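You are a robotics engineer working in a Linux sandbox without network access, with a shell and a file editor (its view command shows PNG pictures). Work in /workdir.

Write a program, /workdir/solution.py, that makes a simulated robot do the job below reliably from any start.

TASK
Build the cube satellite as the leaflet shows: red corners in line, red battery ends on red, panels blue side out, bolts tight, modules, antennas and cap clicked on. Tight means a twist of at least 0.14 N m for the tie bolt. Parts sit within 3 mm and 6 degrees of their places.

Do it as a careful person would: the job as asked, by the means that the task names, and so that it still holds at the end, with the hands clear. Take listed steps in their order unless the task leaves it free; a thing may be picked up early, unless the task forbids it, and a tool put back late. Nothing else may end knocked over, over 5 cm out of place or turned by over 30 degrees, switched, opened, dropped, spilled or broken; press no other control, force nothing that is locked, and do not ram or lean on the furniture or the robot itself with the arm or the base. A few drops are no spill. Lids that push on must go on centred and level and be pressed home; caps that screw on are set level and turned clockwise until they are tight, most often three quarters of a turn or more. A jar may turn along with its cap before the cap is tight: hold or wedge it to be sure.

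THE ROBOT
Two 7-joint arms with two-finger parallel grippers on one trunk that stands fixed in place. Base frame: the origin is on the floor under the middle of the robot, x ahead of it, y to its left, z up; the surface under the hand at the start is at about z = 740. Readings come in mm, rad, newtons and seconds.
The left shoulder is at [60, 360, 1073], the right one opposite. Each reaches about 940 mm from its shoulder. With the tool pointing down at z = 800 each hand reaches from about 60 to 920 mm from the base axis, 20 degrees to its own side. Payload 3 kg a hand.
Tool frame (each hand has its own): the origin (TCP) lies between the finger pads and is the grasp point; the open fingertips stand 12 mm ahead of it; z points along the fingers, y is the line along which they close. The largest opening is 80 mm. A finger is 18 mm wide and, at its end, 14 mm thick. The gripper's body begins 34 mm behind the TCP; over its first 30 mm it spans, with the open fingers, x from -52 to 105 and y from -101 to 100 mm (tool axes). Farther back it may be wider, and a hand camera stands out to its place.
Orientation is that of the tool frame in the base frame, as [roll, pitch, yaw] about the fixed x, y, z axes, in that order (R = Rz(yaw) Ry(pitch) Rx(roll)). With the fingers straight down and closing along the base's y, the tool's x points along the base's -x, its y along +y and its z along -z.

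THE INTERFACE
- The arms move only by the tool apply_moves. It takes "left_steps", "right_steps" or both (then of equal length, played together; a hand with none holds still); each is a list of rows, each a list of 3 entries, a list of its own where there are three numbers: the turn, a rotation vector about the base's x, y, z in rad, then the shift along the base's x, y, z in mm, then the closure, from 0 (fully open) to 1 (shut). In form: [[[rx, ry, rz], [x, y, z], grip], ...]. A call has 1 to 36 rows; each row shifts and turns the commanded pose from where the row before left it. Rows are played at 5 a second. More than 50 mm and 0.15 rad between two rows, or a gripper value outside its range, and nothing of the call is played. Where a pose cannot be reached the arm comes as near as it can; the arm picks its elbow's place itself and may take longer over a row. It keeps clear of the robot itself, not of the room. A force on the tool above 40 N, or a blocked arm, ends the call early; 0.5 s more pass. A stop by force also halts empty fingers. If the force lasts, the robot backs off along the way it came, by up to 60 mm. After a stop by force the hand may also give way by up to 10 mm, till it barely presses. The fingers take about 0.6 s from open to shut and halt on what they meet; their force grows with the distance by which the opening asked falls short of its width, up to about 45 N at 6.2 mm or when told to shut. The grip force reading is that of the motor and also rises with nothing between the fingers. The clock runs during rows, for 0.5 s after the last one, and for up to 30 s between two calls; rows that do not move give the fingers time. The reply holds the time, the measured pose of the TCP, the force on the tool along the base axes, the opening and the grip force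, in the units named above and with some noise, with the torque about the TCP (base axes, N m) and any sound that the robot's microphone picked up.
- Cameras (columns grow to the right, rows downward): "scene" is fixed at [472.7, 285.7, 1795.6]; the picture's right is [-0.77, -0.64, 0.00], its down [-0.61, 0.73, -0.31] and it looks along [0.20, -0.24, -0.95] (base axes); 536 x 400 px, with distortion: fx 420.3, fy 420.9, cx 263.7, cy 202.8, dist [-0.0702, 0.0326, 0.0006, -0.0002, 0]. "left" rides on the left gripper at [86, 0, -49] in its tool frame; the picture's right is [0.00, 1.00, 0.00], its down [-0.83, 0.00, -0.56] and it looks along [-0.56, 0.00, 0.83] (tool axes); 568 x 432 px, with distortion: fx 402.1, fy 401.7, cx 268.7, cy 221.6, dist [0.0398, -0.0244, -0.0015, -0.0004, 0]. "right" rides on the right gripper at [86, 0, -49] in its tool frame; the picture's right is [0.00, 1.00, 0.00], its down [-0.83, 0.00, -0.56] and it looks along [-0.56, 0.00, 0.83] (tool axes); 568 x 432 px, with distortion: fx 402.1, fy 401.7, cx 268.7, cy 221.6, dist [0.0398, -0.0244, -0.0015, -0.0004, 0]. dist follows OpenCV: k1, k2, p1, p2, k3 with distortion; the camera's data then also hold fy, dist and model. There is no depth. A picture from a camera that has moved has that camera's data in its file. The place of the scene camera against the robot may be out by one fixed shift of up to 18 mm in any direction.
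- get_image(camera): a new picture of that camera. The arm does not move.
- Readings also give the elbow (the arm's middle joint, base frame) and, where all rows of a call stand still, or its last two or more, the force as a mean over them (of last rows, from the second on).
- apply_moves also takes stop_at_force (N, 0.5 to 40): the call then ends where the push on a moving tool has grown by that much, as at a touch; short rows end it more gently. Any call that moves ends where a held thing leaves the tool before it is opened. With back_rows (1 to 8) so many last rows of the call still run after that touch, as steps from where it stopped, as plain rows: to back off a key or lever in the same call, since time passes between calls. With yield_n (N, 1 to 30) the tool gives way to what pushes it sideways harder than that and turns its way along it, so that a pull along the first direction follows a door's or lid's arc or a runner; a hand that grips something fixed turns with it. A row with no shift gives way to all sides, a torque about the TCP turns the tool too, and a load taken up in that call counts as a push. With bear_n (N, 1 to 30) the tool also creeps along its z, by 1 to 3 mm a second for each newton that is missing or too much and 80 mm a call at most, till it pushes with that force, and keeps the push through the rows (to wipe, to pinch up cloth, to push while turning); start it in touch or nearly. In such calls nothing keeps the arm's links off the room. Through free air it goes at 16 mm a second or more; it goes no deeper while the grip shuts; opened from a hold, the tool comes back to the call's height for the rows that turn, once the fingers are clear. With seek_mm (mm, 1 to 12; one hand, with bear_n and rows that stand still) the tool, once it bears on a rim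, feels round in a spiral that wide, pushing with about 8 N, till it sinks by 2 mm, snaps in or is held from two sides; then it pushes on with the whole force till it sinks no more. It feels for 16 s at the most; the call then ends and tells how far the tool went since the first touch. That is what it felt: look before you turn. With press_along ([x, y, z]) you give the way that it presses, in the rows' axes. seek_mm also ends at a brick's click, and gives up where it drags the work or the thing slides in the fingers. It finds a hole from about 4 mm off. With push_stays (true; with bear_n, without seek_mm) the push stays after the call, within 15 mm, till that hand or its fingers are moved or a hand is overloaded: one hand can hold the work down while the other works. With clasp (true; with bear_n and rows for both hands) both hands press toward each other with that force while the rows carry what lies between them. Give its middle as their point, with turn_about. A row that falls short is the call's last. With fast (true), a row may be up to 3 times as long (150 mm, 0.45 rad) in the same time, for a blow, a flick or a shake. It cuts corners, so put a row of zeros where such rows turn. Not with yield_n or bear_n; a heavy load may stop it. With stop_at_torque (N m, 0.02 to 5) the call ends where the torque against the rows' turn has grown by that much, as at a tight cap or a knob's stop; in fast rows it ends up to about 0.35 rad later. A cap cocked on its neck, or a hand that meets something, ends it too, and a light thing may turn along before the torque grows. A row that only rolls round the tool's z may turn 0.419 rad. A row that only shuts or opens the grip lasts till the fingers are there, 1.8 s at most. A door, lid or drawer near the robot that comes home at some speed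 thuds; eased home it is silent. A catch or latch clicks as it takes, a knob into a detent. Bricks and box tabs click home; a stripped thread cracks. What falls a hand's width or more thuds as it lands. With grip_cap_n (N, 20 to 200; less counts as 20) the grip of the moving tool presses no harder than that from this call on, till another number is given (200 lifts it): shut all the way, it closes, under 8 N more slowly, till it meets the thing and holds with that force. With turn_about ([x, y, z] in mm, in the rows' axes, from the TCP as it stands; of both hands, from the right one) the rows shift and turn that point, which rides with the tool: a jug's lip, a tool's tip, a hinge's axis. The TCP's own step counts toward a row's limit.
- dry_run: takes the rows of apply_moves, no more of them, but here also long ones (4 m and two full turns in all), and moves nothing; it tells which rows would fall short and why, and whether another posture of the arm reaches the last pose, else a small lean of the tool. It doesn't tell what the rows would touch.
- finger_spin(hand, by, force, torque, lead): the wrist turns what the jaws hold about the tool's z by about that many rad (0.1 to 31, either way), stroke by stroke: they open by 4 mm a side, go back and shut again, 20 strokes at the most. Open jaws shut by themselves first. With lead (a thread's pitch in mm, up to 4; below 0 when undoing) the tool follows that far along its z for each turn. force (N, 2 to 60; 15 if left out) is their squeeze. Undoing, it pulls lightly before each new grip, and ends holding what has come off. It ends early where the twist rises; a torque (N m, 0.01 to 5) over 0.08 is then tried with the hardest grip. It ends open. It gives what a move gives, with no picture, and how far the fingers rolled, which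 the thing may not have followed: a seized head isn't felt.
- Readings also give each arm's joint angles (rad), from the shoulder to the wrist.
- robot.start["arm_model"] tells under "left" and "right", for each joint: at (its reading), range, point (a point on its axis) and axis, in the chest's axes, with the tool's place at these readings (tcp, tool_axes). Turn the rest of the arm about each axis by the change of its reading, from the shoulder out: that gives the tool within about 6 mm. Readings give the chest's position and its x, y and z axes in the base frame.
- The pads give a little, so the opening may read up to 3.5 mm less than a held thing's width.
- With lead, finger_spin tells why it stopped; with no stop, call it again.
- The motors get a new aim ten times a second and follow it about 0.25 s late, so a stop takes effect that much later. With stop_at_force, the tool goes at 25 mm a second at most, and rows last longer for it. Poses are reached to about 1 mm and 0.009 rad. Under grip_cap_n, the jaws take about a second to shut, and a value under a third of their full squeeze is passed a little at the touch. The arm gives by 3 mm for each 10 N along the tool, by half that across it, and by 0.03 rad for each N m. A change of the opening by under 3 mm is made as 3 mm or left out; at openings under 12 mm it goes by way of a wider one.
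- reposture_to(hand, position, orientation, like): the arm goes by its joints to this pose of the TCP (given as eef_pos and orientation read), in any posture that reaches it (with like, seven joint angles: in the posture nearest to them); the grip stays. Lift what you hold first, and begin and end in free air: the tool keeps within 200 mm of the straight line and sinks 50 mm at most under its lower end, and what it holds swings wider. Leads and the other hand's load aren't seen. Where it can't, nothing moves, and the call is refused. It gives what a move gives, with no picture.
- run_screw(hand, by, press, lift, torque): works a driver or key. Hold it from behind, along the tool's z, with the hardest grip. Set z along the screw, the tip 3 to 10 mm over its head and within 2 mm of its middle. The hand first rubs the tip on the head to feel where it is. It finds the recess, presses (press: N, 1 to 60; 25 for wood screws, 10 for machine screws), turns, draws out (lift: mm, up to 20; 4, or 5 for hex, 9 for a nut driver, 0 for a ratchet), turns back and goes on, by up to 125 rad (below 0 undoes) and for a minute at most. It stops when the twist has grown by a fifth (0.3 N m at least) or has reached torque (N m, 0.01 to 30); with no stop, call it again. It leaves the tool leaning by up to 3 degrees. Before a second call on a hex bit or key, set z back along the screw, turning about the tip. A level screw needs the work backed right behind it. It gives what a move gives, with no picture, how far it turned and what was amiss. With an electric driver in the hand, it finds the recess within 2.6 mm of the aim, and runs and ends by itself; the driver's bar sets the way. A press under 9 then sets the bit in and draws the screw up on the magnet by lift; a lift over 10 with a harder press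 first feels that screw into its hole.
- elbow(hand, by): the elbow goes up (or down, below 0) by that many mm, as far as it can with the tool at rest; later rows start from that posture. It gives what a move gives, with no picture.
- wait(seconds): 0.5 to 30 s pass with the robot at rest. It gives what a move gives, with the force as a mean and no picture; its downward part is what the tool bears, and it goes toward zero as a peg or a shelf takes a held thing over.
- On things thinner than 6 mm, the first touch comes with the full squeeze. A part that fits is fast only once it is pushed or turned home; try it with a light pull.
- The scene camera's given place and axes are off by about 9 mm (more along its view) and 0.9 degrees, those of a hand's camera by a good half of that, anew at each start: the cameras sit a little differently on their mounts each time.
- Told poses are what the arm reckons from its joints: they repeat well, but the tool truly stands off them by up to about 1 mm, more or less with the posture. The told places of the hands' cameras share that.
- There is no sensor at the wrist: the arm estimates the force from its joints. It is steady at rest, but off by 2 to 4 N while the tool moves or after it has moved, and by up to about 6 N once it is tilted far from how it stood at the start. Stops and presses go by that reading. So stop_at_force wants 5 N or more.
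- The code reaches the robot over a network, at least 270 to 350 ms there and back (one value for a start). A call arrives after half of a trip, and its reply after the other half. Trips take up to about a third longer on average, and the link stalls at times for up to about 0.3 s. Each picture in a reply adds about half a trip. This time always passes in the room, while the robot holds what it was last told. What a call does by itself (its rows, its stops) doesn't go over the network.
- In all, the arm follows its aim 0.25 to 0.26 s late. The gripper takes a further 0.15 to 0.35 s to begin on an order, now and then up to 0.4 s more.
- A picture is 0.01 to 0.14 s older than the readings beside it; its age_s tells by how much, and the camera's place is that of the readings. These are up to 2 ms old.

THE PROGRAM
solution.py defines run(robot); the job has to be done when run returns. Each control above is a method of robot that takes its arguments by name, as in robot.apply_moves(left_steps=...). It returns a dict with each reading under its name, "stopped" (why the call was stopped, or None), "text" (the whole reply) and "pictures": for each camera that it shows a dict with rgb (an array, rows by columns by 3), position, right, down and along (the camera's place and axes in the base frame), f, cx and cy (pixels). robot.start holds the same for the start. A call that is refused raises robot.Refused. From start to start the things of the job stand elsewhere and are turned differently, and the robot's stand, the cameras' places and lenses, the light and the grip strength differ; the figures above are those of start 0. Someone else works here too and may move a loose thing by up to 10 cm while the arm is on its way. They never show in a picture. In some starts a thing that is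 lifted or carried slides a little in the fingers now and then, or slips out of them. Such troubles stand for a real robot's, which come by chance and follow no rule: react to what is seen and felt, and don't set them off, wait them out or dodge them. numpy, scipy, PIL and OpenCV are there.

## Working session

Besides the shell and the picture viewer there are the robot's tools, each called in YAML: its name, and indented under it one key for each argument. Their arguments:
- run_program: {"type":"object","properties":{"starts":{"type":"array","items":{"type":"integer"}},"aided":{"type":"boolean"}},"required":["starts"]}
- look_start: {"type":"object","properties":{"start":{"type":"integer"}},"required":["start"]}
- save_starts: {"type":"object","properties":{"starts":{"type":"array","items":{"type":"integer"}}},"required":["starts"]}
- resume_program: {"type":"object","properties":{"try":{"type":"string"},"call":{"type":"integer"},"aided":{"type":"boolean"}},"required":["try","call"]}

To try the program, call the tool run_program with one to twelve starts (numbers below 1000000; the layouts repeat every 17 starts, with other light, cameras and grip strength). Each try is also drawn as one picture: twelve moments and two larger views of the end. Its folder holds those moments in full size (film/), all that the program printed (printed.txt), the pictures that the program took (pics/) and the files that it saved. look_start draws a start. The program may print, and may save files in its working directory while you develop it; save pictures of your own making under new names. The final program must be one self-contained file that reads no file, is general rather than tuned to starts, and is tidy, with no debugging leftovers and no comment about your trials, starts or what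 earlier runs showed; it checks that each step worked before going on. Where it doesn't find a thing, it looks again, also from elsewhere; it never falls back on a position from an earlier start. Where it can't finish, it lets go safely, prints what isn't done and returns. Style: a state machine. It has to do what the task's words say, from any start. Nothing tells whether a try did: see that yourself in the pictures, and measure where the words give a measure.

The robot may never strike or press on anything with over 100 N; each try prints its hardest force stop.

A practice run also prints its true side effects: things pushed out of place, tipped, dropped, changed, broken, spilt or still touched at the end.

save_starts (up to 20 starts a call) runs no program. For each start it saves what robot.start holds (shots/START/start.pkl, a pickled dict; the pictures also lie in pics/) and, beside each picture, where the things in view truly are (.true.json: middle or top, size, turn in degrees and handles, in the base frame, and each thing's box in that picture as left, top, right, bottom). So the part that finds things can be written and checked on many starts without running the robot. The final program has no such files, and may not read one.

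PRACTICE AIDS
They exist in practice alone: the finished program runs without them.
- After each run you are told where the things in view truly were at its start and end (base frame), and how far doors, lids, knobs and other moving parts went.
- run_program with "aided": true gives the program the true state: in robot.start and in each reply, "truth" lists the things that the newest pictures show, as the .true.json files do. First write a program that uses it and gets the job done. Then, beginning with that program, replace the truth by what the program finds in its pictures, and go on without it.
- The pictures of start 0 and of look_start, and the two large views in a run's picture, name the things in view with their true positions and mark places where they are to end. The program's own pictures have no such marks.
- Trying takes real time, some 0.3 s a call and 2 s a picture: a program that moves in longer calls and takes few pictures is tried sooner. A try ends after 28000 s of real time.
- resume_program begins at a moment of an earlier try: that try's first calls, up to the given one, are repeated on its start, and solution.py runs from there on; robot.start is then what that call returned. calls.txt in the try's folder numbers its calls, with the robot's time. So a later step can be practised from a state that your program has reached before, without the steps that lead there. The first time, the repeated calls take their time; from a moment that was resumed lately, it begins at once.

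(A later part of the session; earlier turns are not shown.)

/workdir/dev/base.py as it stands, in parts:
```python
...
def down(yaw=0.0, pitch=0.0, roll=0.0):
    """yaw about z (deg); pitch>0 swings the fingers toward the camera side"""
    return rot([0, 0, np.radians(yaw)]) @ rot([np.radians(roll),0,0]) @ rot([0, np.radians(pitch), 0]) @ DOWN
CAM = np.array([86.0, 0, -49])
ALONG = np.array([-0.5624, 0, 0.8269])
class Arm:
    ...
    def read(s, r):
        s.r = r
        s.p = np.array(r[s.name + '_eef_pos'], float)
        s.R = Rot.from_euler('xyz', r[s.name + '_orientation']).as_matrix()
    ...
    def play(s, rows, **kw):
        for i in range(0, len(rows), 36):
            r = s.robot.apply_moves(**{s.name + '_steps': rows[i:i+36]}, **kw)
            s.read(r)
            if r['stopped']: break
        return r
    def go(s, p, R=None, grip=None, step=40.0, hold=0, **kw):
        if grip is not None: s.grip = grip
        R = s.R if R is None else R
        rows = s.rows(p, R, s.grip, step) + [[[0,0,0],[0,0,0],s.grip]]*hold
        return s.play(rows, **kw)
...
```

View /workdir/pics/a.png

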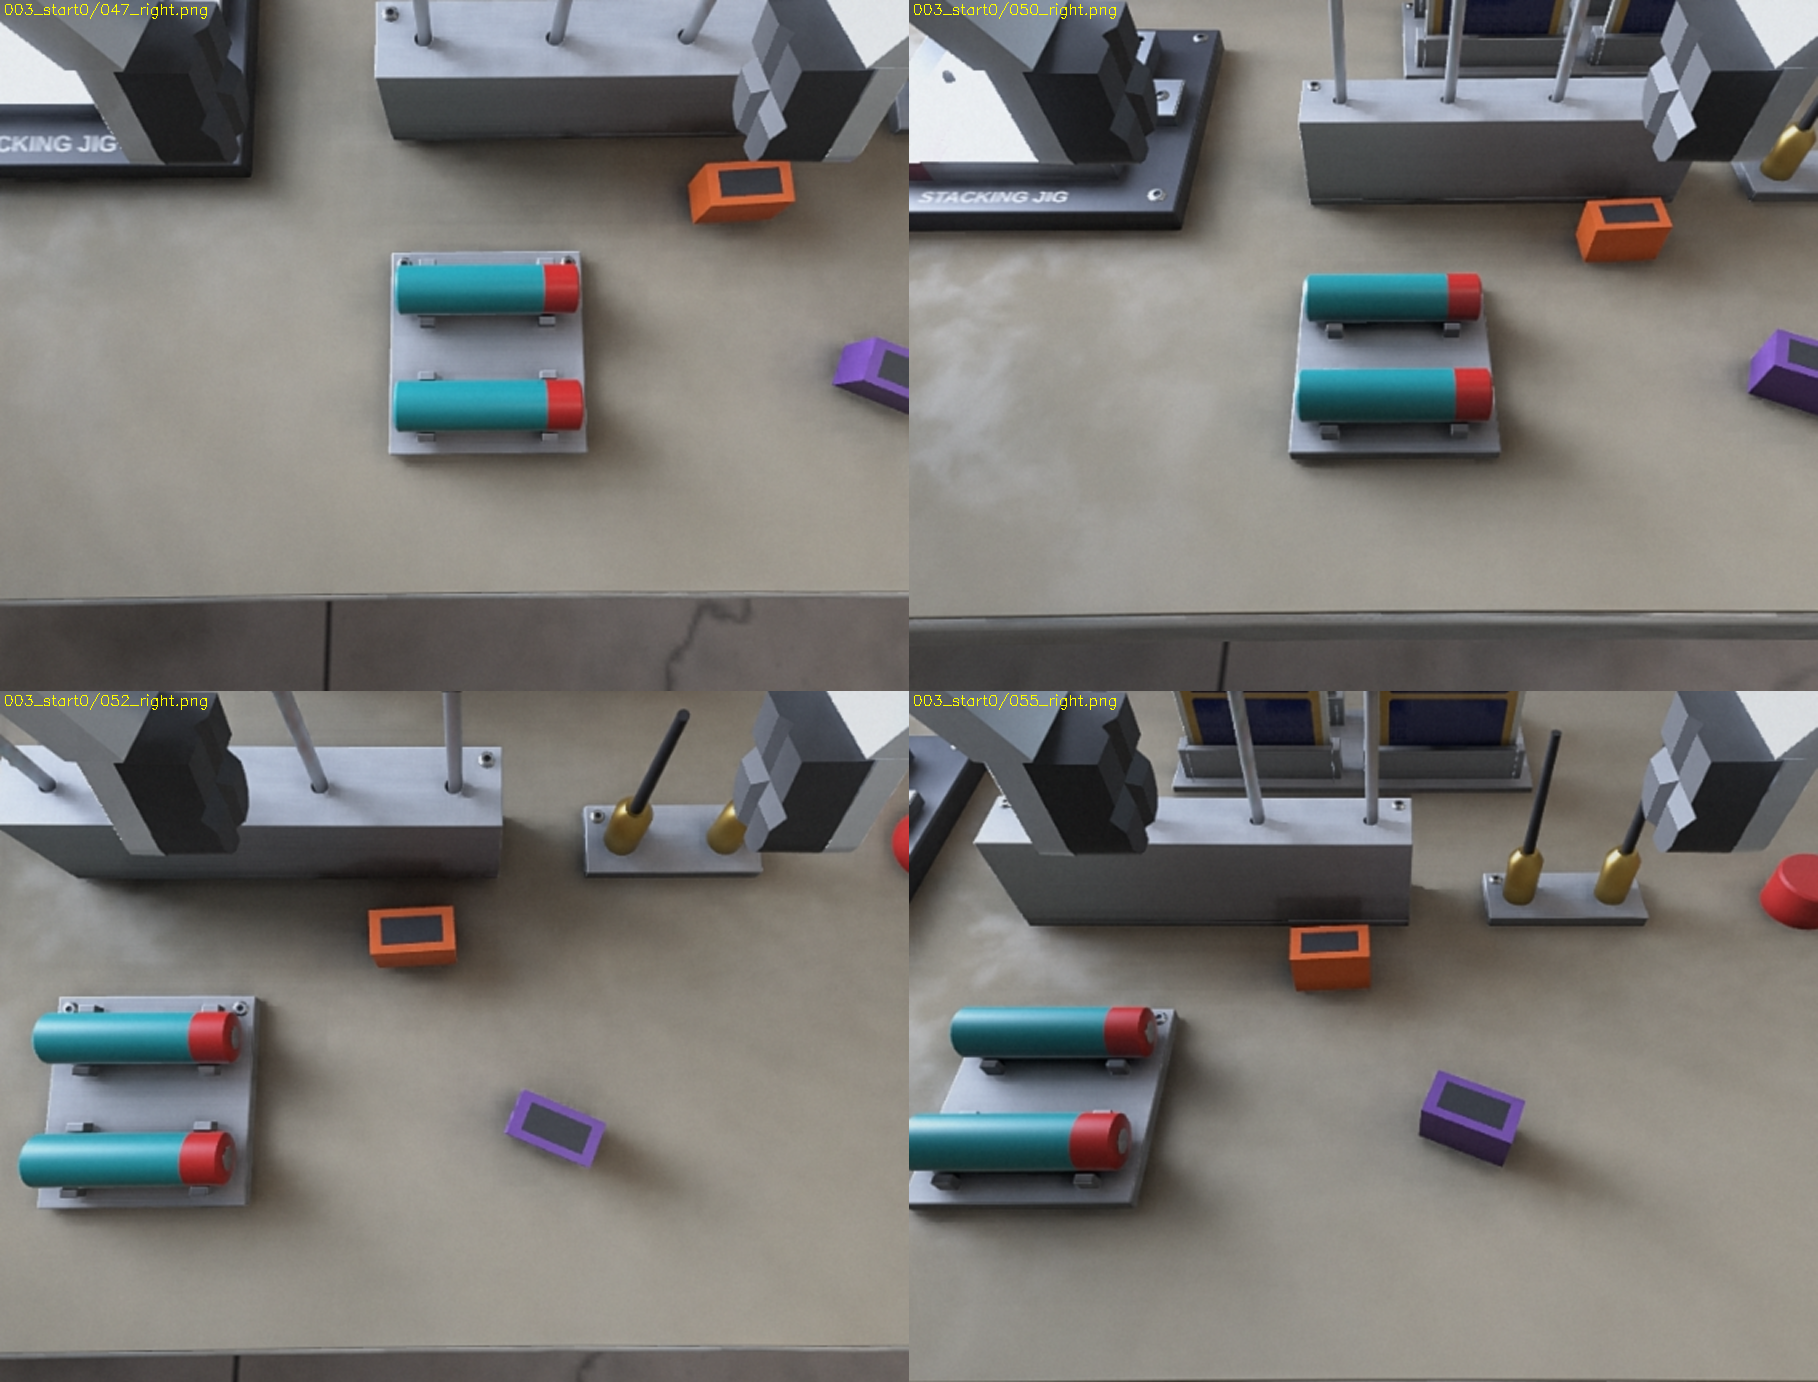

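View /workdir/pics/b.png

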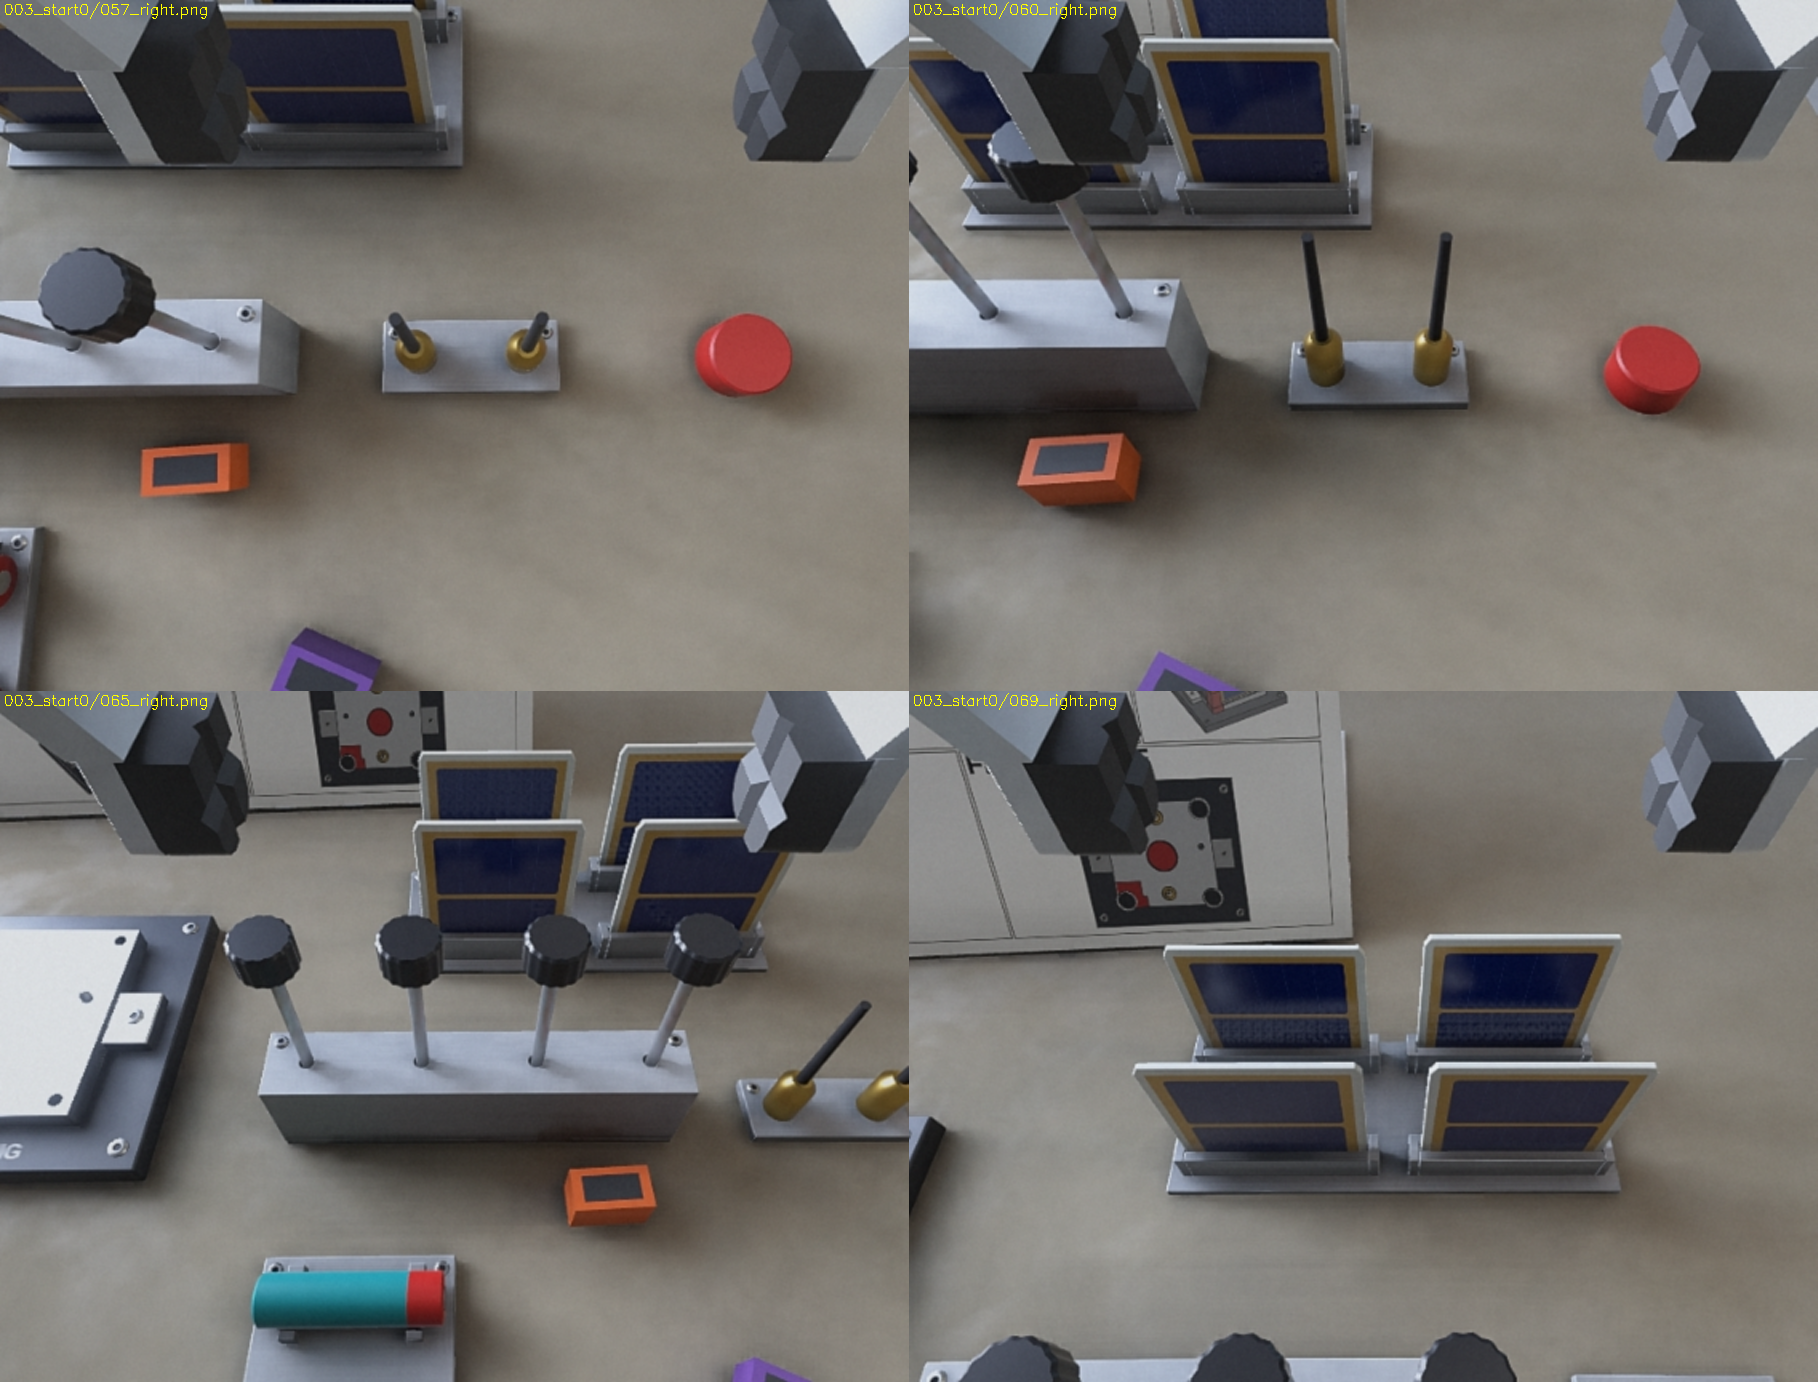

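```bash
cd /workdir; cat > dev/e2.py <<'EOF'
LOG=[]
def snap(robot, A, tag):
    r = robot.get_image(camera=A.name); A.read(r)
    LOG.append(dict(tag=tag, hand=A.name, pic=r['pictures'][A.name], p=A.p.copy(), R=A.R.copy(), q=r[A.name+'_joint angles'], gap=r[A.name+'_finger_gap']))
def view(robot, A, t, d, R, tag):
    p = np.array(t, float) - R @ (CAM + ALONG * d)
    A.go(p, R, hold=2)
    print(tag, 'err', np.round(A.p-p,2), np.round(Rot.from_matrix(A.R@R.T).as_rotvec(),4), A.r[A.name+'_joint angles'])
    snap(robot, A, tag)
def run(robot):
    L, R = Arm(robot, 'left'), Arm(robot, 'right')
    T=np.array([720,114,900.]); D=down(0,0)
    L.go(T, D)
    def e(tag): print(tag, L.r['time'], np.round(L.p-T,2), np.round(Rot.from_matrix(L.R@D.T).as_rotvec(),4), L.r['left_contact_force'])
    e('arrive')
    for i in range(2):
        L.read(robot.wait(seconds=1)); e('wait')
    for i in range(2):
        L.play([[[0,0,0],[0,0,0],0]]); e('zero row')
    for i in range(4):
        L.go(T, D); e('corr')
    for i in range(6):
        L.play([[[0,0,0],[0.3,0,0],0]]); e('x+.3')
    for i in range(6):
        L.play([[[0,0,0],[0,0.3,0],0]]); e('y+.3')
    for i in range(4):
        L.play([[[0,0,0],[-0.3,-0.3,0],0]]); e('xy-.3')
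    for i in range(4):
        L.play([[[0.002,0,0],[0,0,0],0]]); e('rx')
    J=(756,114,756)
    for yaw,pitch,d in [(0,0,190),(0,0,260),(0,15,200),(0,-12,200),(45,0,190),(90,0,190),(-45,0,190),(-90,0,190),(-135,0,190),(-180,0,190),(-90,20,190)]:
        if yaw==-45: L.go([740,114,900],down(0,0))
        view(robot, L, J, d, down(yaw,pitch), 'jig')
    L.go([650,200,900],down(0,0))
    for nm,t in [('yellow',(623,272,755)),('green',(648,419,755)),('blue',(795,279,755)),('top',(797,415,750))]:
        for yaw,pitch,d in [(0,0,180),(70,0,180),(0,-15,180),(-90,0,180),(-160,0,180)]:
            view(robot, L, t, d, down(yaw,pitch), nm)
        L.go([700,300,900],down(-60,0))
    L.go([600,300,1000],down(0,0))
    for g in (0.25,0.5,0.75,1.0,0.0):
        L.go(L.p,grip=g,hold=5); snap(robot,L,'grip'); print(g,L.r['left_finger_gap'],L.r['left_gripper_force'])
    pickle.dump(LOG,open('log.pkl','wb'))
EOF
cat dev/base.py dev/e2.py > solution.py
```

```text
(no output)
```

run_program:
  starts: [0]

```text
start 0: the program crashed; ended at 35 s after 31 calls; force stops 0; side effects: none; picture: runs/004_start0/film.png
truly, at the start (base frame, mm): yellow battery deck middle [623.0, 272.0, 757.0], turned -95.0 degrees; green computer deck middle [648.0, 419.0, 757.0], turned -77.0 degrees; blue radio deck middle [795.0, 279.0, 757.0], turned -98.0 degrees; top plate middle [797.0, 415.0, 751.0], turned -91.0 degrees; battery cell middle [609.0, -70.0, 755.0], turned -90.0 degrees; battery cell middle [651.0, -70.0, 755.0], turned -90.0 degrees; solar panel middle [820.0, -124.0, 785.0], turned -90.0 degrees; solar panel middle [820.0, -216.0, 785.0], turned -90.0 degrees; solar panel middle [868.0, -124.0, 785.0], turned -90.0 degrees; solar panel middle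 [870.0, -216.0, 785.0], turned -90.0 degrees; orange plug in module middle [688.0, -165.0, 750.0], turned -87.0 degrees; purple plug in module middle [618.0, -215.0, 750.0], turned -113.0 degrees; tie bolt middle [730.0, -50.0, 800.0], turned -90.0 degrees; tie bolt middle [730.0, -94.0, 800.0], turned -90.0 degrees; tie bolt middle [730.0, -138.0, 800.0], turned -90.0 degrees; tie bolt middle [730.0, -182.0, 800.0], turned -90.0 degrees
truly, at the end (base frame, mm): yellow battery deck middle [623.0, 272.0, 757.0], turned -95.0 degrees; green computer deck middle [648.0, 419.0, 757.0], turned -77.0 degrees; blue radio deck middle [795.0, 279.0, 757.0], turned -98.0 degrees; top plate middle [797.0, 415.0, 751.0], turned -91.0 degrees; battery cell middle [609.0, -70.0, 755.0], turned -90.0 degrees; battery cell middle [651.0, -70.0, 755.0], turned -90.0 degrees; solar panel middle [820.0, -124.0, 785.0], turned -90.0 degrees; solar panel middle [820.0, -216.0, 785.0], turned -90.0 degrees; solar panel middle [868.0, -124.0, 785.0], turned -90.0 degrees; solar panel middle [870.0, -216.0, 785.0], turned -90.0 degrees; orange plug in module middle [688.0, -165.0, 750.0], turned -87.0 degrees; purple plug in module middle [618.0, -215.0, 750.0], turned -113.0 degrees; tie bolt middle [730.0, -50.0, 800.0], turned -90.0 degrees; tie bolt middle [730.0, -94.0, 800.0], turned -90.0 degrees; tie bolt middle [730.0, -138.0, 800.0], turned -90.0 degrees; tie bolt middle [730.0, -182.0, 800.0], turned -90.0 degrees
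5]
corr 9.1 [0.  0.2 0.4] [ 0.0006 -0.     -0.0016] [-0.2, 1.5, 0.4]
corr 10.2 [ 0.3 -0.5 -0.9] [ 0.0006 -0.     -0.0016] [-0.3, 1.9, 0.4]
corr 11.2 [-0.3  0.2  0.5] [-0.0004 -0.      0.0066] [0.5, 1.1, 0.7]
corr 12.3 [-0.3  0.2  0.5] [ 0.0006 -0.     -0.0016] [0.4, 1.0, 0.6]
x+.3 13.3 [1.1 0.  0.3] [ 0.0006 -0.     -0.0016] [-0.4, 0.9, 0.5]
x+.3 14.4 [1.1 0.  0.2] [ 0.0006 -0.     -0.0016] [-0.4, 0.8, 0.5]
x+.3 15.5 [ 1.1 -0.1  0.1] [ 0.0006 -0.     -0.0016] [-0.3, 0.8, 0.5]
x+.3 16.5 [ 1.1 -0.1  0.1] [ 0.0006 -0.     -0.0016] [-0.3, 0.9, 0.4]
x+.3 17.5 [ 1.1 -0.1  0.1] [ 0.0006 -0.     -0.0016] [-0.1, 0.8, 0.5]
x+.3 18.5 [2.  0.9 0. ] [ 0.0006 -0.     -0.0016] [-0.8, 0.7, -0.1]
y+.3 19.6 [1.9 0.8 0. ] [ 0.0006 -0.     -0.0016] [-0.6, 0.6, 0.0]
y+.3 20.6 [1.9 0.8 0. ] [ 0.0006 -0.     -0.0016] [-0.6, 0.7, -0.1]
y+.3 21.6 [1.9 0.8 0. ] [ 0.0006 -0.     -0.0016] [-0.6, 0.6, -0.1]
y+.3 22.7 [1.9 0.8 0. ] [ 0.0006 -0.     -0.0016] [-0.7, 0.6, -0.1]
y+.3 23.7 [2.7 1.3 0.3] [ 0.0006 -0.     -0.0016] [-0.5, 0.6, 0.2]
y+.3 24.7 [2.  2.2 0.2] [ 0.0006 -0.     -0.0016] [-0.5, 0.1, 0.5]
xy-.3 25.8 [1.9 2.1 0.2] [ 0.0006 -0.     -0.0016] [-0.5, 0.2, 0.6]
xy-.3 26.8 [1.  1.3 0.2] [ 0.0006 -0.     -0.0016] [-0.4, 0.4, 0.8]
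xy-.3 27.8 [1.1 1.4 0.2] [ 0.0006 -0.     -0.0016] [-0.5, 0.4, 0.9]
xy-.3 28.9 [0.3 0.7 0.2] [ 0.0006 -0.     -0.0016] [-0.7, 0.5, 0.4]
rx 29.9 [0.4 0.8 0.3] [ 0.0006 -0.     -0.0016] [-0.6, 0.6, 0.5]
rx 30.9 [0.4 0.8 0.3] [ 0.0006 -0.     -0.0016] [-0.6, 0.6, 0.6]
rx 32.0 [0.4 0.8 0.3] [ 0.0006 -0.     -0.0016] [-0.6, 0.6, 0.4]
rx 33.0 [0.4 0.8 0.3] [ 0.0006 -0.     -0.0016] [-0.6, 0.5, 0.4]
jig err [ 1.06 -0.2  -0.71] [ 0.0066 -0.     -0.0004] [0.288, 0.77, 0.079, 1.468, -0.077, 0.909, 0.393]
Traceback (most recent call last):
  File "solution.py", line 75, in run
    view(robot, L, J, d, down(yaw,pitch), 'jig')
    ~~~~^^^^^^^^^^^^^^^^^^^^^^^^^^^^^^^^^^^^^^^^
  File "solution.py", line 51, in view
    snap(robot, A, tag)
    ~~~~^^^^^^^^^^^^^^^
  File "solution.py", line 45, in snap
    r = robot.get_image(camera=A.name); A.read(r)
                                        ~~~~~~^^^
  File "solution.py", line 17, in read
    s.p = np.array(r[s.name + '_eef_pos'], float)
                   ~^^^^^^^^^^^^^^^^^^^^^
KeyError: 'left_eef_pos'
```

```bash
cd /workdir; head -8 runs/004_start0/printed.txt; cat > dev/e3.py <<'EOF'
def run(robot):
    L, R = Arm(robot, 'left'), Arm(robot, 'right')
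    T=np.array([720,114,900.]); D=down(0,0)
    L.go(T, D)
    r=robot.get_image(camera='left'); print(r.keys(), r['text'])
    c=np.zeros(6)
    def e(tag): print(tag, np.round(c[:3],2), np.round(c[3:],4), '->', np.round(L.p-T,2), np.round(Rot.from_matrix(L.R@D.T).as_rotvec(),4))
    e('arrive')
    def step(v,n):
        nonlocal c
        v=np.array(v,float)
        for i in range(n):
            c=c+v
            L.play([[v[3:].tolist(),v[:3].tolist(),0]]); e('s')
    step([.25,0,0,0,0,0],24); step([-.25,0,0,0,0,0],24)
    step([0,.25,0,0,0,0],20); step([0,-.5,0,0,0,0],10)
    step([0,0,.25,0,0,0],16); step([0,0,-.5,0,0,0],8)
    step([0,0,0,.003,0,0],8); step([0,0,0,-.003,0,0],8)
    step([0,0,0,0,0,.003],8); step([0,0,0,0,0,-.003],8)
    for i in range(5):
        step([0,0,10,0,0,0],1); step([0,0,-10,0,0,0],1)
    for i in range(6):
        step([0.3,0,10,0,0,0],1); step([0,0,-10,0,0,0],1)
EOF
cat dev/base.py dev/e3.py > solution.py
```

```text
arrive 2.3 [-0.5 -0.1 -0.4] [-0.0004  0.003  -0.0016] [0.1, 2.3, 1.1]
wait 4.1 [-0.2  0.3 -0.6] [ 0.0006 -0.     -0.0016] [0.0, 2.1, 0.6]
wait 6.0 [-0.3  0.2 -0.7] [ 0.0006 -0.     -0.0016] [0.1, 1.8, 0.5]
zero row 7.0 [-0.3  0.3 -0.7] [ 0.0006 -0.     -0.0016] [0.1, 1.9, 0.6]
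zero row 8.1 [-0.3  0.3 -0.6] [ 0.0006 -0.     -0.0016] [0.1, 1.8, 0.5]
corr 9.1 [0.  0.2 0.4] [ 0.0006 -0.     -0.0016] [-0.2, 1.5, 0.4]
corr 10.2 [ 0.3 -0.5 -0.9] [ 0.0006 -0.     -0.0016] [-0.3, 1.9, 0.4]
corr 11.2 [-0.3  0.2  0.5] [-0.0004 -0.      0.0066] [0.5, 1.1, 0.7]
```

run_program:
  starts: [0]

```text
start 0: the program ran to its end; ended at 167 s after 158 calls; force stops 0; side effects: none; picture: runs/005_start0/film.png
truly, at the start (base frame, mm): yellow battery deck middle [623.0, 272.0, 757.0], turned -95.0 degrees; green computer deck middle [648.0, 419.0, 757.0], turned -77.0 degrees; blue radio deck middle [795.0, 279.0, 757.0], turned -98.0 degrees; top plate middle [797.0, 415.0, 751.0], turned -91.0 degrees; battery cell middle [609.0, -70.0, 755.0], turned -90.0 degrees; battery cell middle [651.0, -70.0, 755.0], turned -90.0 degrees; solar panel middle [820.0, -124.0, 785.0], turned -90.0 degrees; solar panel middle [820.0, -216.0, 785.0], turned -90.0 degrees; solar panel middle [868.0, -124.0, 785.0], turned -90.0 degrees; solar panel middle [870.0, -216.0, 785.0], turned -90.0 degrees; orange plug in module middle [688.0, -165.0, 750.0], turned -87.0 degrees; purple plug in module middle [618.0, -215.0, 750.0], turned -113.0 degrees; tie bolt middle [730.0, -50.0, 800.0], turned -90.0 degrees; tie bolt middle [730.0, -94.0, 800.0], turned -90.0 degrees; tie bolt middle [730.0, -138.0, 800.0], turned -90.0 degrees; tie bolt middle [730.0, -182.0, 800.0], turned -90.0 degrees
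truly, at the end (base frame, mm): yellow battery deck middle [623.0, 272.0, 757.0], turned -95.0 degrees; green computer deck middle [648.0, 419.0, 757.0], turned -77.0 degrees; blue radio deck middle [795.0, 279.0, 757.0], turned -98.0 degrees; top plate middle [797.0, 415.0, 751.0], turned -91.0 degrees; battery cell middle [609.0, -70.0, 755.0], turned -90.0 degrees; battery cell middle [651.0, -70.0, 755.0], turned -90.0 degrees; solar panel middle [820.0, -124.0, 785.0], turned -90.0 degrees; solar panel middle [820.0, -216.0, 785.0], turned -90.0 degrees; solar panel middle [868.0, -124.0, 785.0], turned -90.0 degrees; solar panel middle [870.0, -216.0, 785.0], turned -90.0 degrees; orange plug in module middle [688.0, -165.0, 750.0], turned -87.0 degrees; purple plug in module middle [618.0, -215.0, 750.0], turned -113.0 degrees; tie bolt middle [730.0, -50.0, 800.0], turned -90.0 degrees; tie bolt middle [730.0, -94.0, 800.0], turned -90.0 degrees; tie bolt middle [730.0, -138.0, 800.0], turned -90.0 degrees; tie bolt middle [730.0, -182.0, 800.0], turned -90.0 degrees
5] -> [ 0.  -0.4 -2. ] [-0.0006 -0.      0.0156]
s [0. 0. 0.] [0.    0.    0.018] -> [ 0.  -0.4 -2. ] [-0.0006 -0.      0.0156]
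s [0. 0. 0.] [0.    0.    0.021] -> [ 0.  -0.4 -2. ] [-0.0006 -0.      0.0156]
s [0. 0. 0.] [0.    0.    0.024] -> [ 0.  -0.4 -2. ] [0.0004 0.     0.0246]
s [0. 0. 0.] [0.    0.    0.021] -> [ 0.  -0.4 -2. ] [0.0004 0.     0.0246]
s [0. 0. 0.] [0.    0.    0.018] -> [ 0.  -0.4 -2. ] [-0.0006 -0.      0.0156]
s [0. 0. 0.] [0.    0.    0.015] -> [ 0.  -0.3 -2. ] [-0.0006 -0.      0.0156]
s [0. 0. 0.] [0.    0.    0.012] -> [ 0.  -0.4 -2. ] [-0.0006 -0.      0.0156]
s [0. 0. 0.] [0.    0.    0.009] -> [ 0.  -0.4 -2. ] [0.0006 0.     0.0076]
s [0. 0. 0.] [0.    0.    0.006] -> [ 0.  -0.4 -2. ] [0.0006 0.     0.0076]
s [0. 0. 0.] [0.    0.    0.003] -> [ 0.  -0.4 -2. ] [0.0006 0.     0.0076]
s [0. 0. 0.] [0. 0. 0.] -> [ 0.  -0.4 -2. ] [ 0.0006 -0.     -0.0016]
s [ 0.  0. 10.] [0. 0. 0.] -> [-0.1 -0.2  9. ] [ 0.0006 -0.     -0.0016]
s [0. 0. 0.] [0. 0. 0.] -> [ 0.3 -1.  -1.3] [ 0.0006 -0.     -0.0016]
s [ 0.  0. 10.] [0. 0. 0.] -> [ 0.4 -0.8  8.7] [ 0.0006 -0.     -0.0016]
s [0. 0. 0.] [0. 0. 0.] -> [ 0.1 -0.8 -1.4] [ 0.0006 -0.     -0.0016]
s [ 0.  0. 10.] [0. 0. 0.] -> [ 0.  -0.7  8.4] [ 0.0006 -0.     -0.0016]
s [0. 0. 0.] [0. 0. 0.] -> [ 0.  -0.8 -0.7] [ 0.0006 -0.     -0.0016]
s [ 0.  0. 10.] [0. 0. 0.] -> [ 0.2 -0.4  8.7] [ 0.0006 -0.     -0.0016]
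s [0. 0. 0.] [0. 0. 0.] -> [-0.1 -1.  -1.3] [ 0.0006 -0.     -0.0016]
s [ 0.  0. 10.] [0. 0. 0.] -> [ 0.2 -0.9  8.8] [ 0.0006 -0.     -0.0016]
s [0. 0. 0.] [0. 0. 0.] -> [-0.1 -0.8 -1.4] [ 0.0006 -0.     -0.0016]
s [ 0.3  0.  10. ] [0. 0. 0.] -> [-0.1 -0.6  8.5] [ 0.0006 -0.     -0.0016]
s [0.3 0.  0. ] [0. 0. 0.] -> [-0.1 -0.9 -1.4] [ 0.0006 -0.     -0.0016]
s [ 0.6  0.  10. ] [0. 0. 0.] -> [0.7 0.1 8.8] [ 0.0006 -0.     -0.0016]
s [0.6 0.  0. ] [0. 0. 0.] -> [ 0.6 -0.2 -1. ] [ 0.0006 -0.     -0.0016]
s [ 0.9  0.  10. ] [0. 0. 0.] -> [ 0.6 -0.2  7.9] [ 0.0006 -0.     -0.0016]
s [0.9 0.  0. ] [0. 0. 0.] -> [ 1.  -0.5 -1. ] [ 0.0006 -0.     -0.0016]
s [ 1.2  0.  10. ] [0. 0. 0.] -> [ 1.  -0.5  9. ] [ 0.0006 -0.     -0.0016]
s [1.2 0.  0. ] [0. 0. 0.] -> [ 0.8 -0.5 -0.8] [ 0.0006 -0.     -0.0016]
s [ 1.5  0.  10. ] [0. 0. 0.] -> [ 1.4 -1.4  8.6] [ 0.0006  0.002  -0.0016]
s [1.5 0.  0. ] [0. 0. 0.] -> [ 1.1 -0.7 -0.9] [ 0.0006 -0.     -0.0016]
s [ 1.8  0.  10. ] [0. 0. 0.] -> [ 2.1 -0.6  8.6] [ 0.0006  0.002  -0.0016]
s [1.8 0.  0. ] [0. 0. 0.] -> [ 2.1 -0.8 -0.8] [ 0.0006 -0.     -0.0016]
```

```bash
cd /workdir; cat runs/005_start0/printed.txt | tr -s ' ' | sed 's/\[ /[/g; s/ \]/]/g' | awk '{if($0~/^s/){split($0,a,"->"); if(a[2]!=p)print; p=a[2]} else print}' | cut -c1-300
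```

```text
dict_keys(['stopped', 'text', 'taken', 'pictures']) taken
arrive [0. 0. 0.] [0. 0. 0.] -> [-0.5 -0.1 -0.4] [-0.0004 0.003 -0.0016]
s [0.25 0. 0.] [0. 0. 0.] -> [-0.3 0.2 -0.6] [-0.0006 0. -0.0016]
s [0.5 0. 0.] [0. 0. 0.] -> [0.7 0.9 -0.6] [-0.0006 0. -0.0016]
s [0.75 0. 0.] [0. 0. 0.] -> [0.3 0.4 -0.5] [-0.0006 0. -0.0016]
s [1. 0. 0.] [0. 0. 0.] -> [0.3 0.4 -0.6] [-0.0006 0. -0.0016]
s [1.25 0. 0.] [0. 0. 0.] -> [1.6 0. -0.3] [-0.0006 0. -0.0016]
s [1.5 0. 0.] [0. 0. 0.] -> [1.5 0.1 -0.5] [-0.0006 0. -0.0016]
s [2. 0. 0.] [0. 0. 0.] -> [1.5 0.2 -0.5] [-0.0006 0. -0.0016]
s [2.5 0. 0.] [0. 0. 0.] -> [1.5 0.1 -0.5] [-0.0006 0. -0.0016]
s [3. 0. 0.] [0. 0. 0.] -> [2.2 1. -0.7] [-0.0006 0. -0.0016]
s [3.25 0. 0.] [0. 0. 0.] -> [2.2 0.9 -0.7] [-0.0006 0. -0.0016]
s [3.5 0. 0.] [0. 0. 0.] -> [3. 0.1 -0.4] [-0.0006 0. -0.0016]
s [3.75 0. 0.] [0. 0. 0.] -> [3. 0.2 -0.4] [-0.0006 0. -0.0016]
s [4. 0. 0.] [0. 0. 0.] -> [3.1 0.2 -0.4] [-0.0006 0. -0.0016]
s [4.5 0. 0.] [0. 0. 0.] -> [3. 0.2 -0.4] [-0.0006 0. -0.0016]
s [4.75 0. 0.] [0. 0. 0.] -> [3.7 0.8 -0.5] [-0.0006 0. -0.0016]
s [5.5 0. 0.] [0. 0. 0.] -> [4.4 -0.2 -0.6] [-0.0006 0. -0.0016]
s [5.75 0. 0.] [0. 0. 0.] -> [4.3 -0.1 -0.5] [-0.0006 0. -0.0016]
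s [6. 0. 0.] [0. 0. 0.] -> [4.3 0. -0.6] [-0.0006 0. -0.0016]
s [5.75 0. 0.] [0. 0. 0.] -> [4.4 0. -0.6] [-0.0006 0. -0.0016]
s [5.5 0. 0.] [0. 0. 0.] -> [4.3 -0.1 -0.6] [-0.0006 0. -0.0016]
s [4.75 0. 0.] [0. 0. 0.] -> [4. 0.3 -0.7] [-0.0006 0. -0.0016]
s [4.5 0. 0.] [0. 0. 0.] -> [3.9 0.2 -0.8] [-0.0006 0. -0.0016]
s [4.25 0. 0.] [0. 0. 0.] -> [3.9 0.2 -0.7] [-0.0006 0. -0.0016]
s [3.75 0. 0.] [0. 0. 0.] -> [2.6 0.3 -0.8] [-0.0006 0. -0.0016]
s [3.5 0. 0.] [0. 0. 0.] -> [2.6 0.4 -0.8] [-0.0006 0. -0.0016]
s [3.25 0. 0.] [0. 0. 0.] -> [2.6 0.4 -0.7] [-0.0006 0. -0.0016]
s [2. 0. 0.] [0. 0. 0.] -> [1.7 -0.2 -0.7] [-0.0006 0. -0.0016]
s [1.75 0. 0.] [0. 0. 0.] -> [1.1 0.6 -0.6] [-0.0006 0. -0.0016]
s [1.5 0. 0.] [0. 0. 0.] -> [1.1 0.5 -0.6] [-0.0006 0. -0.0016]
s [0.25 0. 0.] [0. 0. 0.] -> [0.2 -0.2 -0.7] [-0.0006 0. -0.0016]
s [0. 0. 0.] [0. 0. 0.] -> [0.3 -0.1 -0.6] [-0.0006 0. -0.0016]
s [0. 0.25 0.] [0. 0. 0.] -> [-0.5 0.6 -0.8] [-0.0006 0. -0.0016]
s [0. 0.5 0.] [0. 0. 0.] -> [-0.5 0.5 -0.8] [-0.0006 0. -0.0016]
s [0. 1. 0.] [0. 0. 0.] -> [0.3 1.2 -0.7] [-0.0006 0. -0.0016]
s [0. 1.25 0.] [0. 0. 0.] -> [0.2 1.1 -0.7] [-0.0006 0. -0.0016]
s [0. 1.75 0.] [0. 0. 0.] -> [-0.5 1.8 -0.9] [-0.0006 0. -0.0016]
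s [0. 2. 0.] [0. 0. 0.] -> [-0.4 1.7 -0.7] [-0.0006 0. -0.0016]
s [0. 2.75 0.] [0. 0. 0.] -> [0.5 2.7 -0.8] [-0.0006 0. -0.0016]
s [0. 3. 0.] [0. 0. 0.] -> [0.4 2.6 -0.9] [-0.0006 0. -0.0016]
s [0. 3.5 0.] [0. 0. 0.] -> [-0.3 3.5 -0.7] [-0.0006 0. -0.0016]
s [0. 3.75 0.] [0. 0. 0.] -> [-0.3 3.4 -0.7] [-0.0006 0. -0.0016]
s [0. 4.25 0.] [0. 0. 0.] -> [-0.3 3.5 -0.7] [-0.0006 0. -0.0016]
s [0. 4.75 0.] [0. 0. 0.] -> [0.5 4.2 -0.5] [-0.0006 0. -0.0016]
s [0. 5. 0.] [0. 0. 0.] -> [0.4 4.1 -0.6] [-0.0006 0. -0.0016]
s [0. 4. 0.] [0. 0. 0.] -> [-0.3 3.3 -0.8] [-0.0006 0. -0.0016]
s [0. 3.5 0.] [0. 0. 0.] -> [-0.2 3.4 -0.8] [-0.0006 0. -0.0016]
s [0. 3. 0.] [0. 0. 0.] -> [0.4 2.4 -0.7] [-0.0006 0. -0.0016]
s [0. 2.5 0.] [0. 0. 0.] -> [-0.6 1.9 -0.9] [-0.0006 0. -0.0016]
s [0. 2. 0.] [0. 0. 0.] -> [0.2 1. -0.8] [-0.0006 0. -0.0016]
s [0. 1.5 0.] [0. 0. 0.] -> [0.2 1.1 -0.8] [-0.0006 0. -0.0016]
s [0. 1. 0.] [0. 0. 0.] -> [-0.7 0.5 -1.1] [-0.0006 0. -0.0016]
s [0. 0.5 0.] [0. 0. 0.] -> [-0.1 -0.3 -0.8] [-0.0006 0. -0.0016]
s [0. 0. 0.] [0. 0. 0.] -> [-0.1 -0.2 -0.9] [-0.0006 0. -0.0016]
s [0. 0. 0.5] [0. 0. 0.] -> [-0.1 -0.1 -0.9] [-0.0006 0. -0.0016]
s [0. 0. 0.75] [0. 0. 0.] -> [0. -0.5 0.3] [-0.0006 0. -0.0016]
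s [0. 0. 1.] [0. 0. 0.] -> [0. -0.5 0.2] [-0.0006 0. -0.0016]
s [0. 0. 2.] [0. 0. 0.] -> [0.1 -0.6 1.2] [-0.0006 0. -0.0016]
s [0. 0. 2.25] [0. 0. 0.] -> [0. -0.6 1.1] [-0.0006 0. -0.0016]
s [0. 0. 2.5] [0. 0. 0.] -> [0.1 -0.6 1.1] [-0.0006 0. -0.0016]
s [0. 0. 3.25] [0. 0. 0.] -> [0.2 -0.2 2.2] [-0.0006 0. -0.0016]
s [0. 0. 3.5] [0. 0. 0.] -> [0.1 -0.2 2.] [-0.0006 0. -0.0016]
s [0. 0. 3.75] [0. 0. 0.] -> [0.2 -0.2 2.1] [-0.0006 0. -0.0016]
s [0. 0. 3.] [0. 0. 0.] -> [-0.1 -0.2 1.2] [-0.0006 0. -0.0016]
s [0. 0. 2.5] [0. 0. 0.] -> [0. -0.2 1.1] [-0.0006 0. -0.0016]
s [0. 0. 2.] [0. 0. 0.] -> [0.1 -0.2 0.1] [-0.0006 0. -0.0016]
s [0. 0. 1.5] [0. 0. 0.] -> [0.1 -0.3 0.2] [-0.0006 0. -0.0016]
s [0. 0. 1.] [0. 0. 0.] -> [0.1 -0.3 -0.8] [-0.0006 0. -0.0016]
s [0. 0. 0.5] [0. 0. 0.] -> [0.1 -0.3 -0.7] [-0.0006 0. -0.0016]
s [0. 0. 0.] [0. 0. 0.] -> [0. -0.4 -2.1] [-0.0006 0. -0.0016]
s [0. 0. 0.] [0.003 0. 0.] -> [0. -0.4 -2.] [-0.0006 0. -0.0016]
s [0. 0. 0.] [0.009 0. 0.] -> [0.1 -0.5 -1.9] [0.0116 -0. -0.0016]
s [0. 0. 0.] [0.012 0. 0.] -> [0. -0.5 -2.] [0.0116 -0. -0.0016]
s [0. 0. 0.] [0.021 0. 0.] -> [0.1 -0.5 -2.1] [0.0196 0.005 -0.0016]
s [0. 0. 0.] [0.024 0. 0.] -> [0.1 -0.5 -1.9] [0.0246 -0.002 -0.0006]
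s [0. 0. 0.] [0.021 0. 0.] -> [0.1 -0.6 -2.] [0.0246 -0.002 -0.0016]
s [0. 0. 0.] [0.018 0. 0.] -> [0. -0.9 -1.8] [0.0196 0.004 -0.0016]
s [0. 0. 0.] [0.015 0. 0.] -> [0.1 -0.6 -1.9] [0.0116 -0. -0.0016]
s [0. 0. 0.] [0.012 0. 0.] -> [0. -0.5 -2.] [0.0116 -0. -0.0016]
s [0. 0. 0.] [0.006 0. 0.] -> [0. -0.6 -2.] [0.0116 -0. -0.0016]
s [0. 0. 0.] [0.003 0. 0.] -> [0. -0.4 -2.] [-0.0006 0. -0.0016]
s [0. 0. 0.] [0. 0. 0.] -> [0. -0.3 -1.9] [-0.0006 0. -0.0016]
s [0. 0. 0.] [0. 0. 0.003] -> [0. -0.3 -2.] [-0.0006 0. -0.0016]
s [0. 0. 0.] [0. 0. 0.006] -> [0. -0.4 -2.] [0.0006 0. 0.0066]
s [0. 0. 0.] [0. 0. 0.012] -> [0. -0.3 -2.] [0.0006 0. 0.0066]
s [0. 0. 0.] [0. 0. 0.015] -> [0. -0.4 -2.] [-0.0006 -0. 0.0156]
s [0. 0. 0.] [0. 0. 0.024] -> [0. -0.4 -2.] [0.0004 0. 0.0246]
s [0. 0. 0.] [0. 0. 0.018] -> [0. -0.4 -2.] [-0.0006 -0. 0.0156]
s [0. 0. 0.] [0. 0. 0.015] -> [0. -0.3 -2.] [-0.0006 -0. 0.0156]
s [0. 0. 0.] [0. 0. 0.012] -> [0. -0.4 -2.] [-0.0006 -0. 0.0156]
s [0. 0. 0.] [0. 0. 0.009] -> [0. -0.4 -2.] [0.0006 0. 0.0076]
s [0. 0. 0.] [0. 0. 0.] -> [0. -0.4 -2.] [0.0006 -0. -0.0016]
s [0. 0. 10.] [0. 0. 0.] -> [-0.1 -0.2 9.] [0.0006 -0. -0.0016]
s [0. 0. 0.] [0. 0. 0.] -> [0.3 -1. -1.3] [0.0006 -0. -0.0016]
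s [0. 0. 10.] [0. 0. 0.] -> [0.4 -0.8 8.7] [0.0006 -0. -0.0016]
s [0. 0. 0.] [0. 0. 0.] -> [0.1 -0.8 -1.4] [0.0006 -0. -0.0016]
s [0. 0. 10.] [0. 0. 0.] -> [0. -0.7 8.4] [0.0006 -0. -0.0016]
s [0. 0. 0.] [0. 0. 0.] -> [0. -0.8 -0.7] [0.0006 -0. -0.0016]
s [0. 0. 10.] [0. 0. 0.] -> [0.2 -0.4 8.7] [0.0006 -0. -0.0016]
s [0. 0. 0.] [0. 0. 0.] -> [-0.1 -1. -1.3] [0.0006 -0. -0.0016]
s [0. 0. 10.] [0. 0. 0.] -> [0.2 -0.9 8.8] [0.0006 -0. -0.0016]
s [0. 0. 0.] [0. 0. 0.] -> [-0.1 -0.8 -1.4] [0.0006 -0. -0.0016]
s [0.3 0. 10.] [0. 0. 0.] -> [-0.1 -0.6 8.5] [0.0006 -0. -0.0016]
s [0.3 0. 0.] [0. 0. 0.] -> [-0.1 -0.9 -1.4] [0.0006 -0. -0.0016]
s [0.6 0. 10.] [0. 0. 0.] -> [0.7 0.1 8.8] [0.0006 -0. -0.0016]
s [0.6 0. 0.] [0. 0. 0.] -> [0.6 -0.2 -1.] [0.0006 -0. -0.0016]
s [0.9 0. 10.] [0. 0. 0.] -> [0.6 -0.2 7.9] [0.0006 -0. -0.0016]
s [0.9 0. 0.] [0. 0. 0.] -> [1. -0.5 -1.] [0.0006 -0. -0.0016]
s [1.2 0. 10.] [0. 0. 0.] -> [1. -0.5 9.] [0.0006 -0. -0.0016]
s [1.2 0. 0.] [0. 0. 0.] -> [0.8 -0.5 -0.8] [0.0006 -0. -0.0016]
s [1.5 0. 10.] [0. 0. 0.] -> [1.4 -1.4 8.6] [0.0006 0.002 -0.0016]
s [1.5 0. 0.] [0. 0. 0.] -> [1.1 -0.7 -0.9] [0.0006 -0. -0.0016]
s [1.8 0. 10.] [0. 0. 0.] -> [2.1 -0.6 8.6] [0.0006 0.002 -0.0016]
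s [1.8 0. 0.] [0. 0. 0.] -> [2.1 -0.8 -0.8] [0.0006 -0. -0.0016]
```

```bash
cd /workdir; cat > dev/e2.py <<'EOF'
LOG=[]
OUT=open('out.txt','w')
def P(*a): print(*a,file=OUT,flush=True)
def snap(robot, A, tag):
    r = robot.get_image(camera=A.name)
    LOG.append(dict(tag=tag, hand=A.name, pic=r['pictures'][A.name], p=A.p.copy(), R=A.R.copy(), q=A.r[A.name+'_joint angles'], gap=A.r[A.name+'_finger_gap']))
def view(robot, A, t, d, R, tag):
    p = np.array(t, float) - R @ (CAM + ALONG * d)
    A.go(p, R, hold=3)
    P(tag, 'err', np.round(A.p-p,2), np.round(Rot.from_matrix(A.R@R.T).as_rotvec(),3), A.r[A.name+'_joint angles'])
    snap(robot, A, tag)
def run(robot):
    L, R = Arm(robot, 'left'), Arm(robot, 'right')
    J=(756,114,756)
    for yaw,pitch,d in [(0,0,190),(0,0,260),(0,15,200),(0,-12,200),(45,0,190),(90,0,190),(-45,0,190),(-90,0,190),(-135,0,190),(-180,0,190),(-90,20,190)]:
        if yaw==-45: L.go([740,114,900],down(0,0))
        view(robot, L, J, d, down(yaw,pitch), 'jig')
    L.go([650,200,900],down(0,0))
    for nm,t in [('yellow',(623,272,755)),('green',(648,419,755)),('blue',(795,279,755)),('top',(797,415,750))]:
        for yaw,pitch,d in [(0,0,180),(70,0,180),(0,-15,180),(-90,0,180),(-160,0,180)]:
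            view(robot, L, t, d, down(yaw,pitch), nm)
        L.go([700,300,900],down(-60,0))
    L.go([600,300,1000],down(0,0))
    for g in (0.25,0.5,0.75,1.0,0.0):
        L.go(L.p,grip=g,hold=5); snap(robot,L,'grip'); P(g,L.r['left_finger_gap'],L.r['left_gripper_force'])
    for nm,t,d0 in [('cell',(630,-70,755),200),('mod',(660,-190,755),200),('ant',(730,-290,765),220),('bolt',(730,-116,830),200),('panel',(845,-170,800),220)]:
        R.go([600,-200,950],down(0,0))
        for yaw,pitch,d in [(0,0,d0),(0,-15,d0),(-70,0,d0),(0,10,d0),(80,0,d0)]:
            if nm in('cell','mod','ant') and pitch<0: d=d+40
            view(robot, R, t, d+(30 if nm in('cell','mod','ant') else 0), down(yaw,pitch), nm)
    R.go([600,-100,980],down(30,0))
    for yaw,pitch,d in [(30,0,260),(30,-15,260),(0,-15,260),(60,-15,260),(30,-25,260)]:
        view(robot, R, J, d, down(yaw,pitch), 'jig')
    pickle.dump(LOG,open('log.pkl','wb'))
EOF
cat dev/base.py dev/e2.py > solution.py
```

```text
(no output)
```

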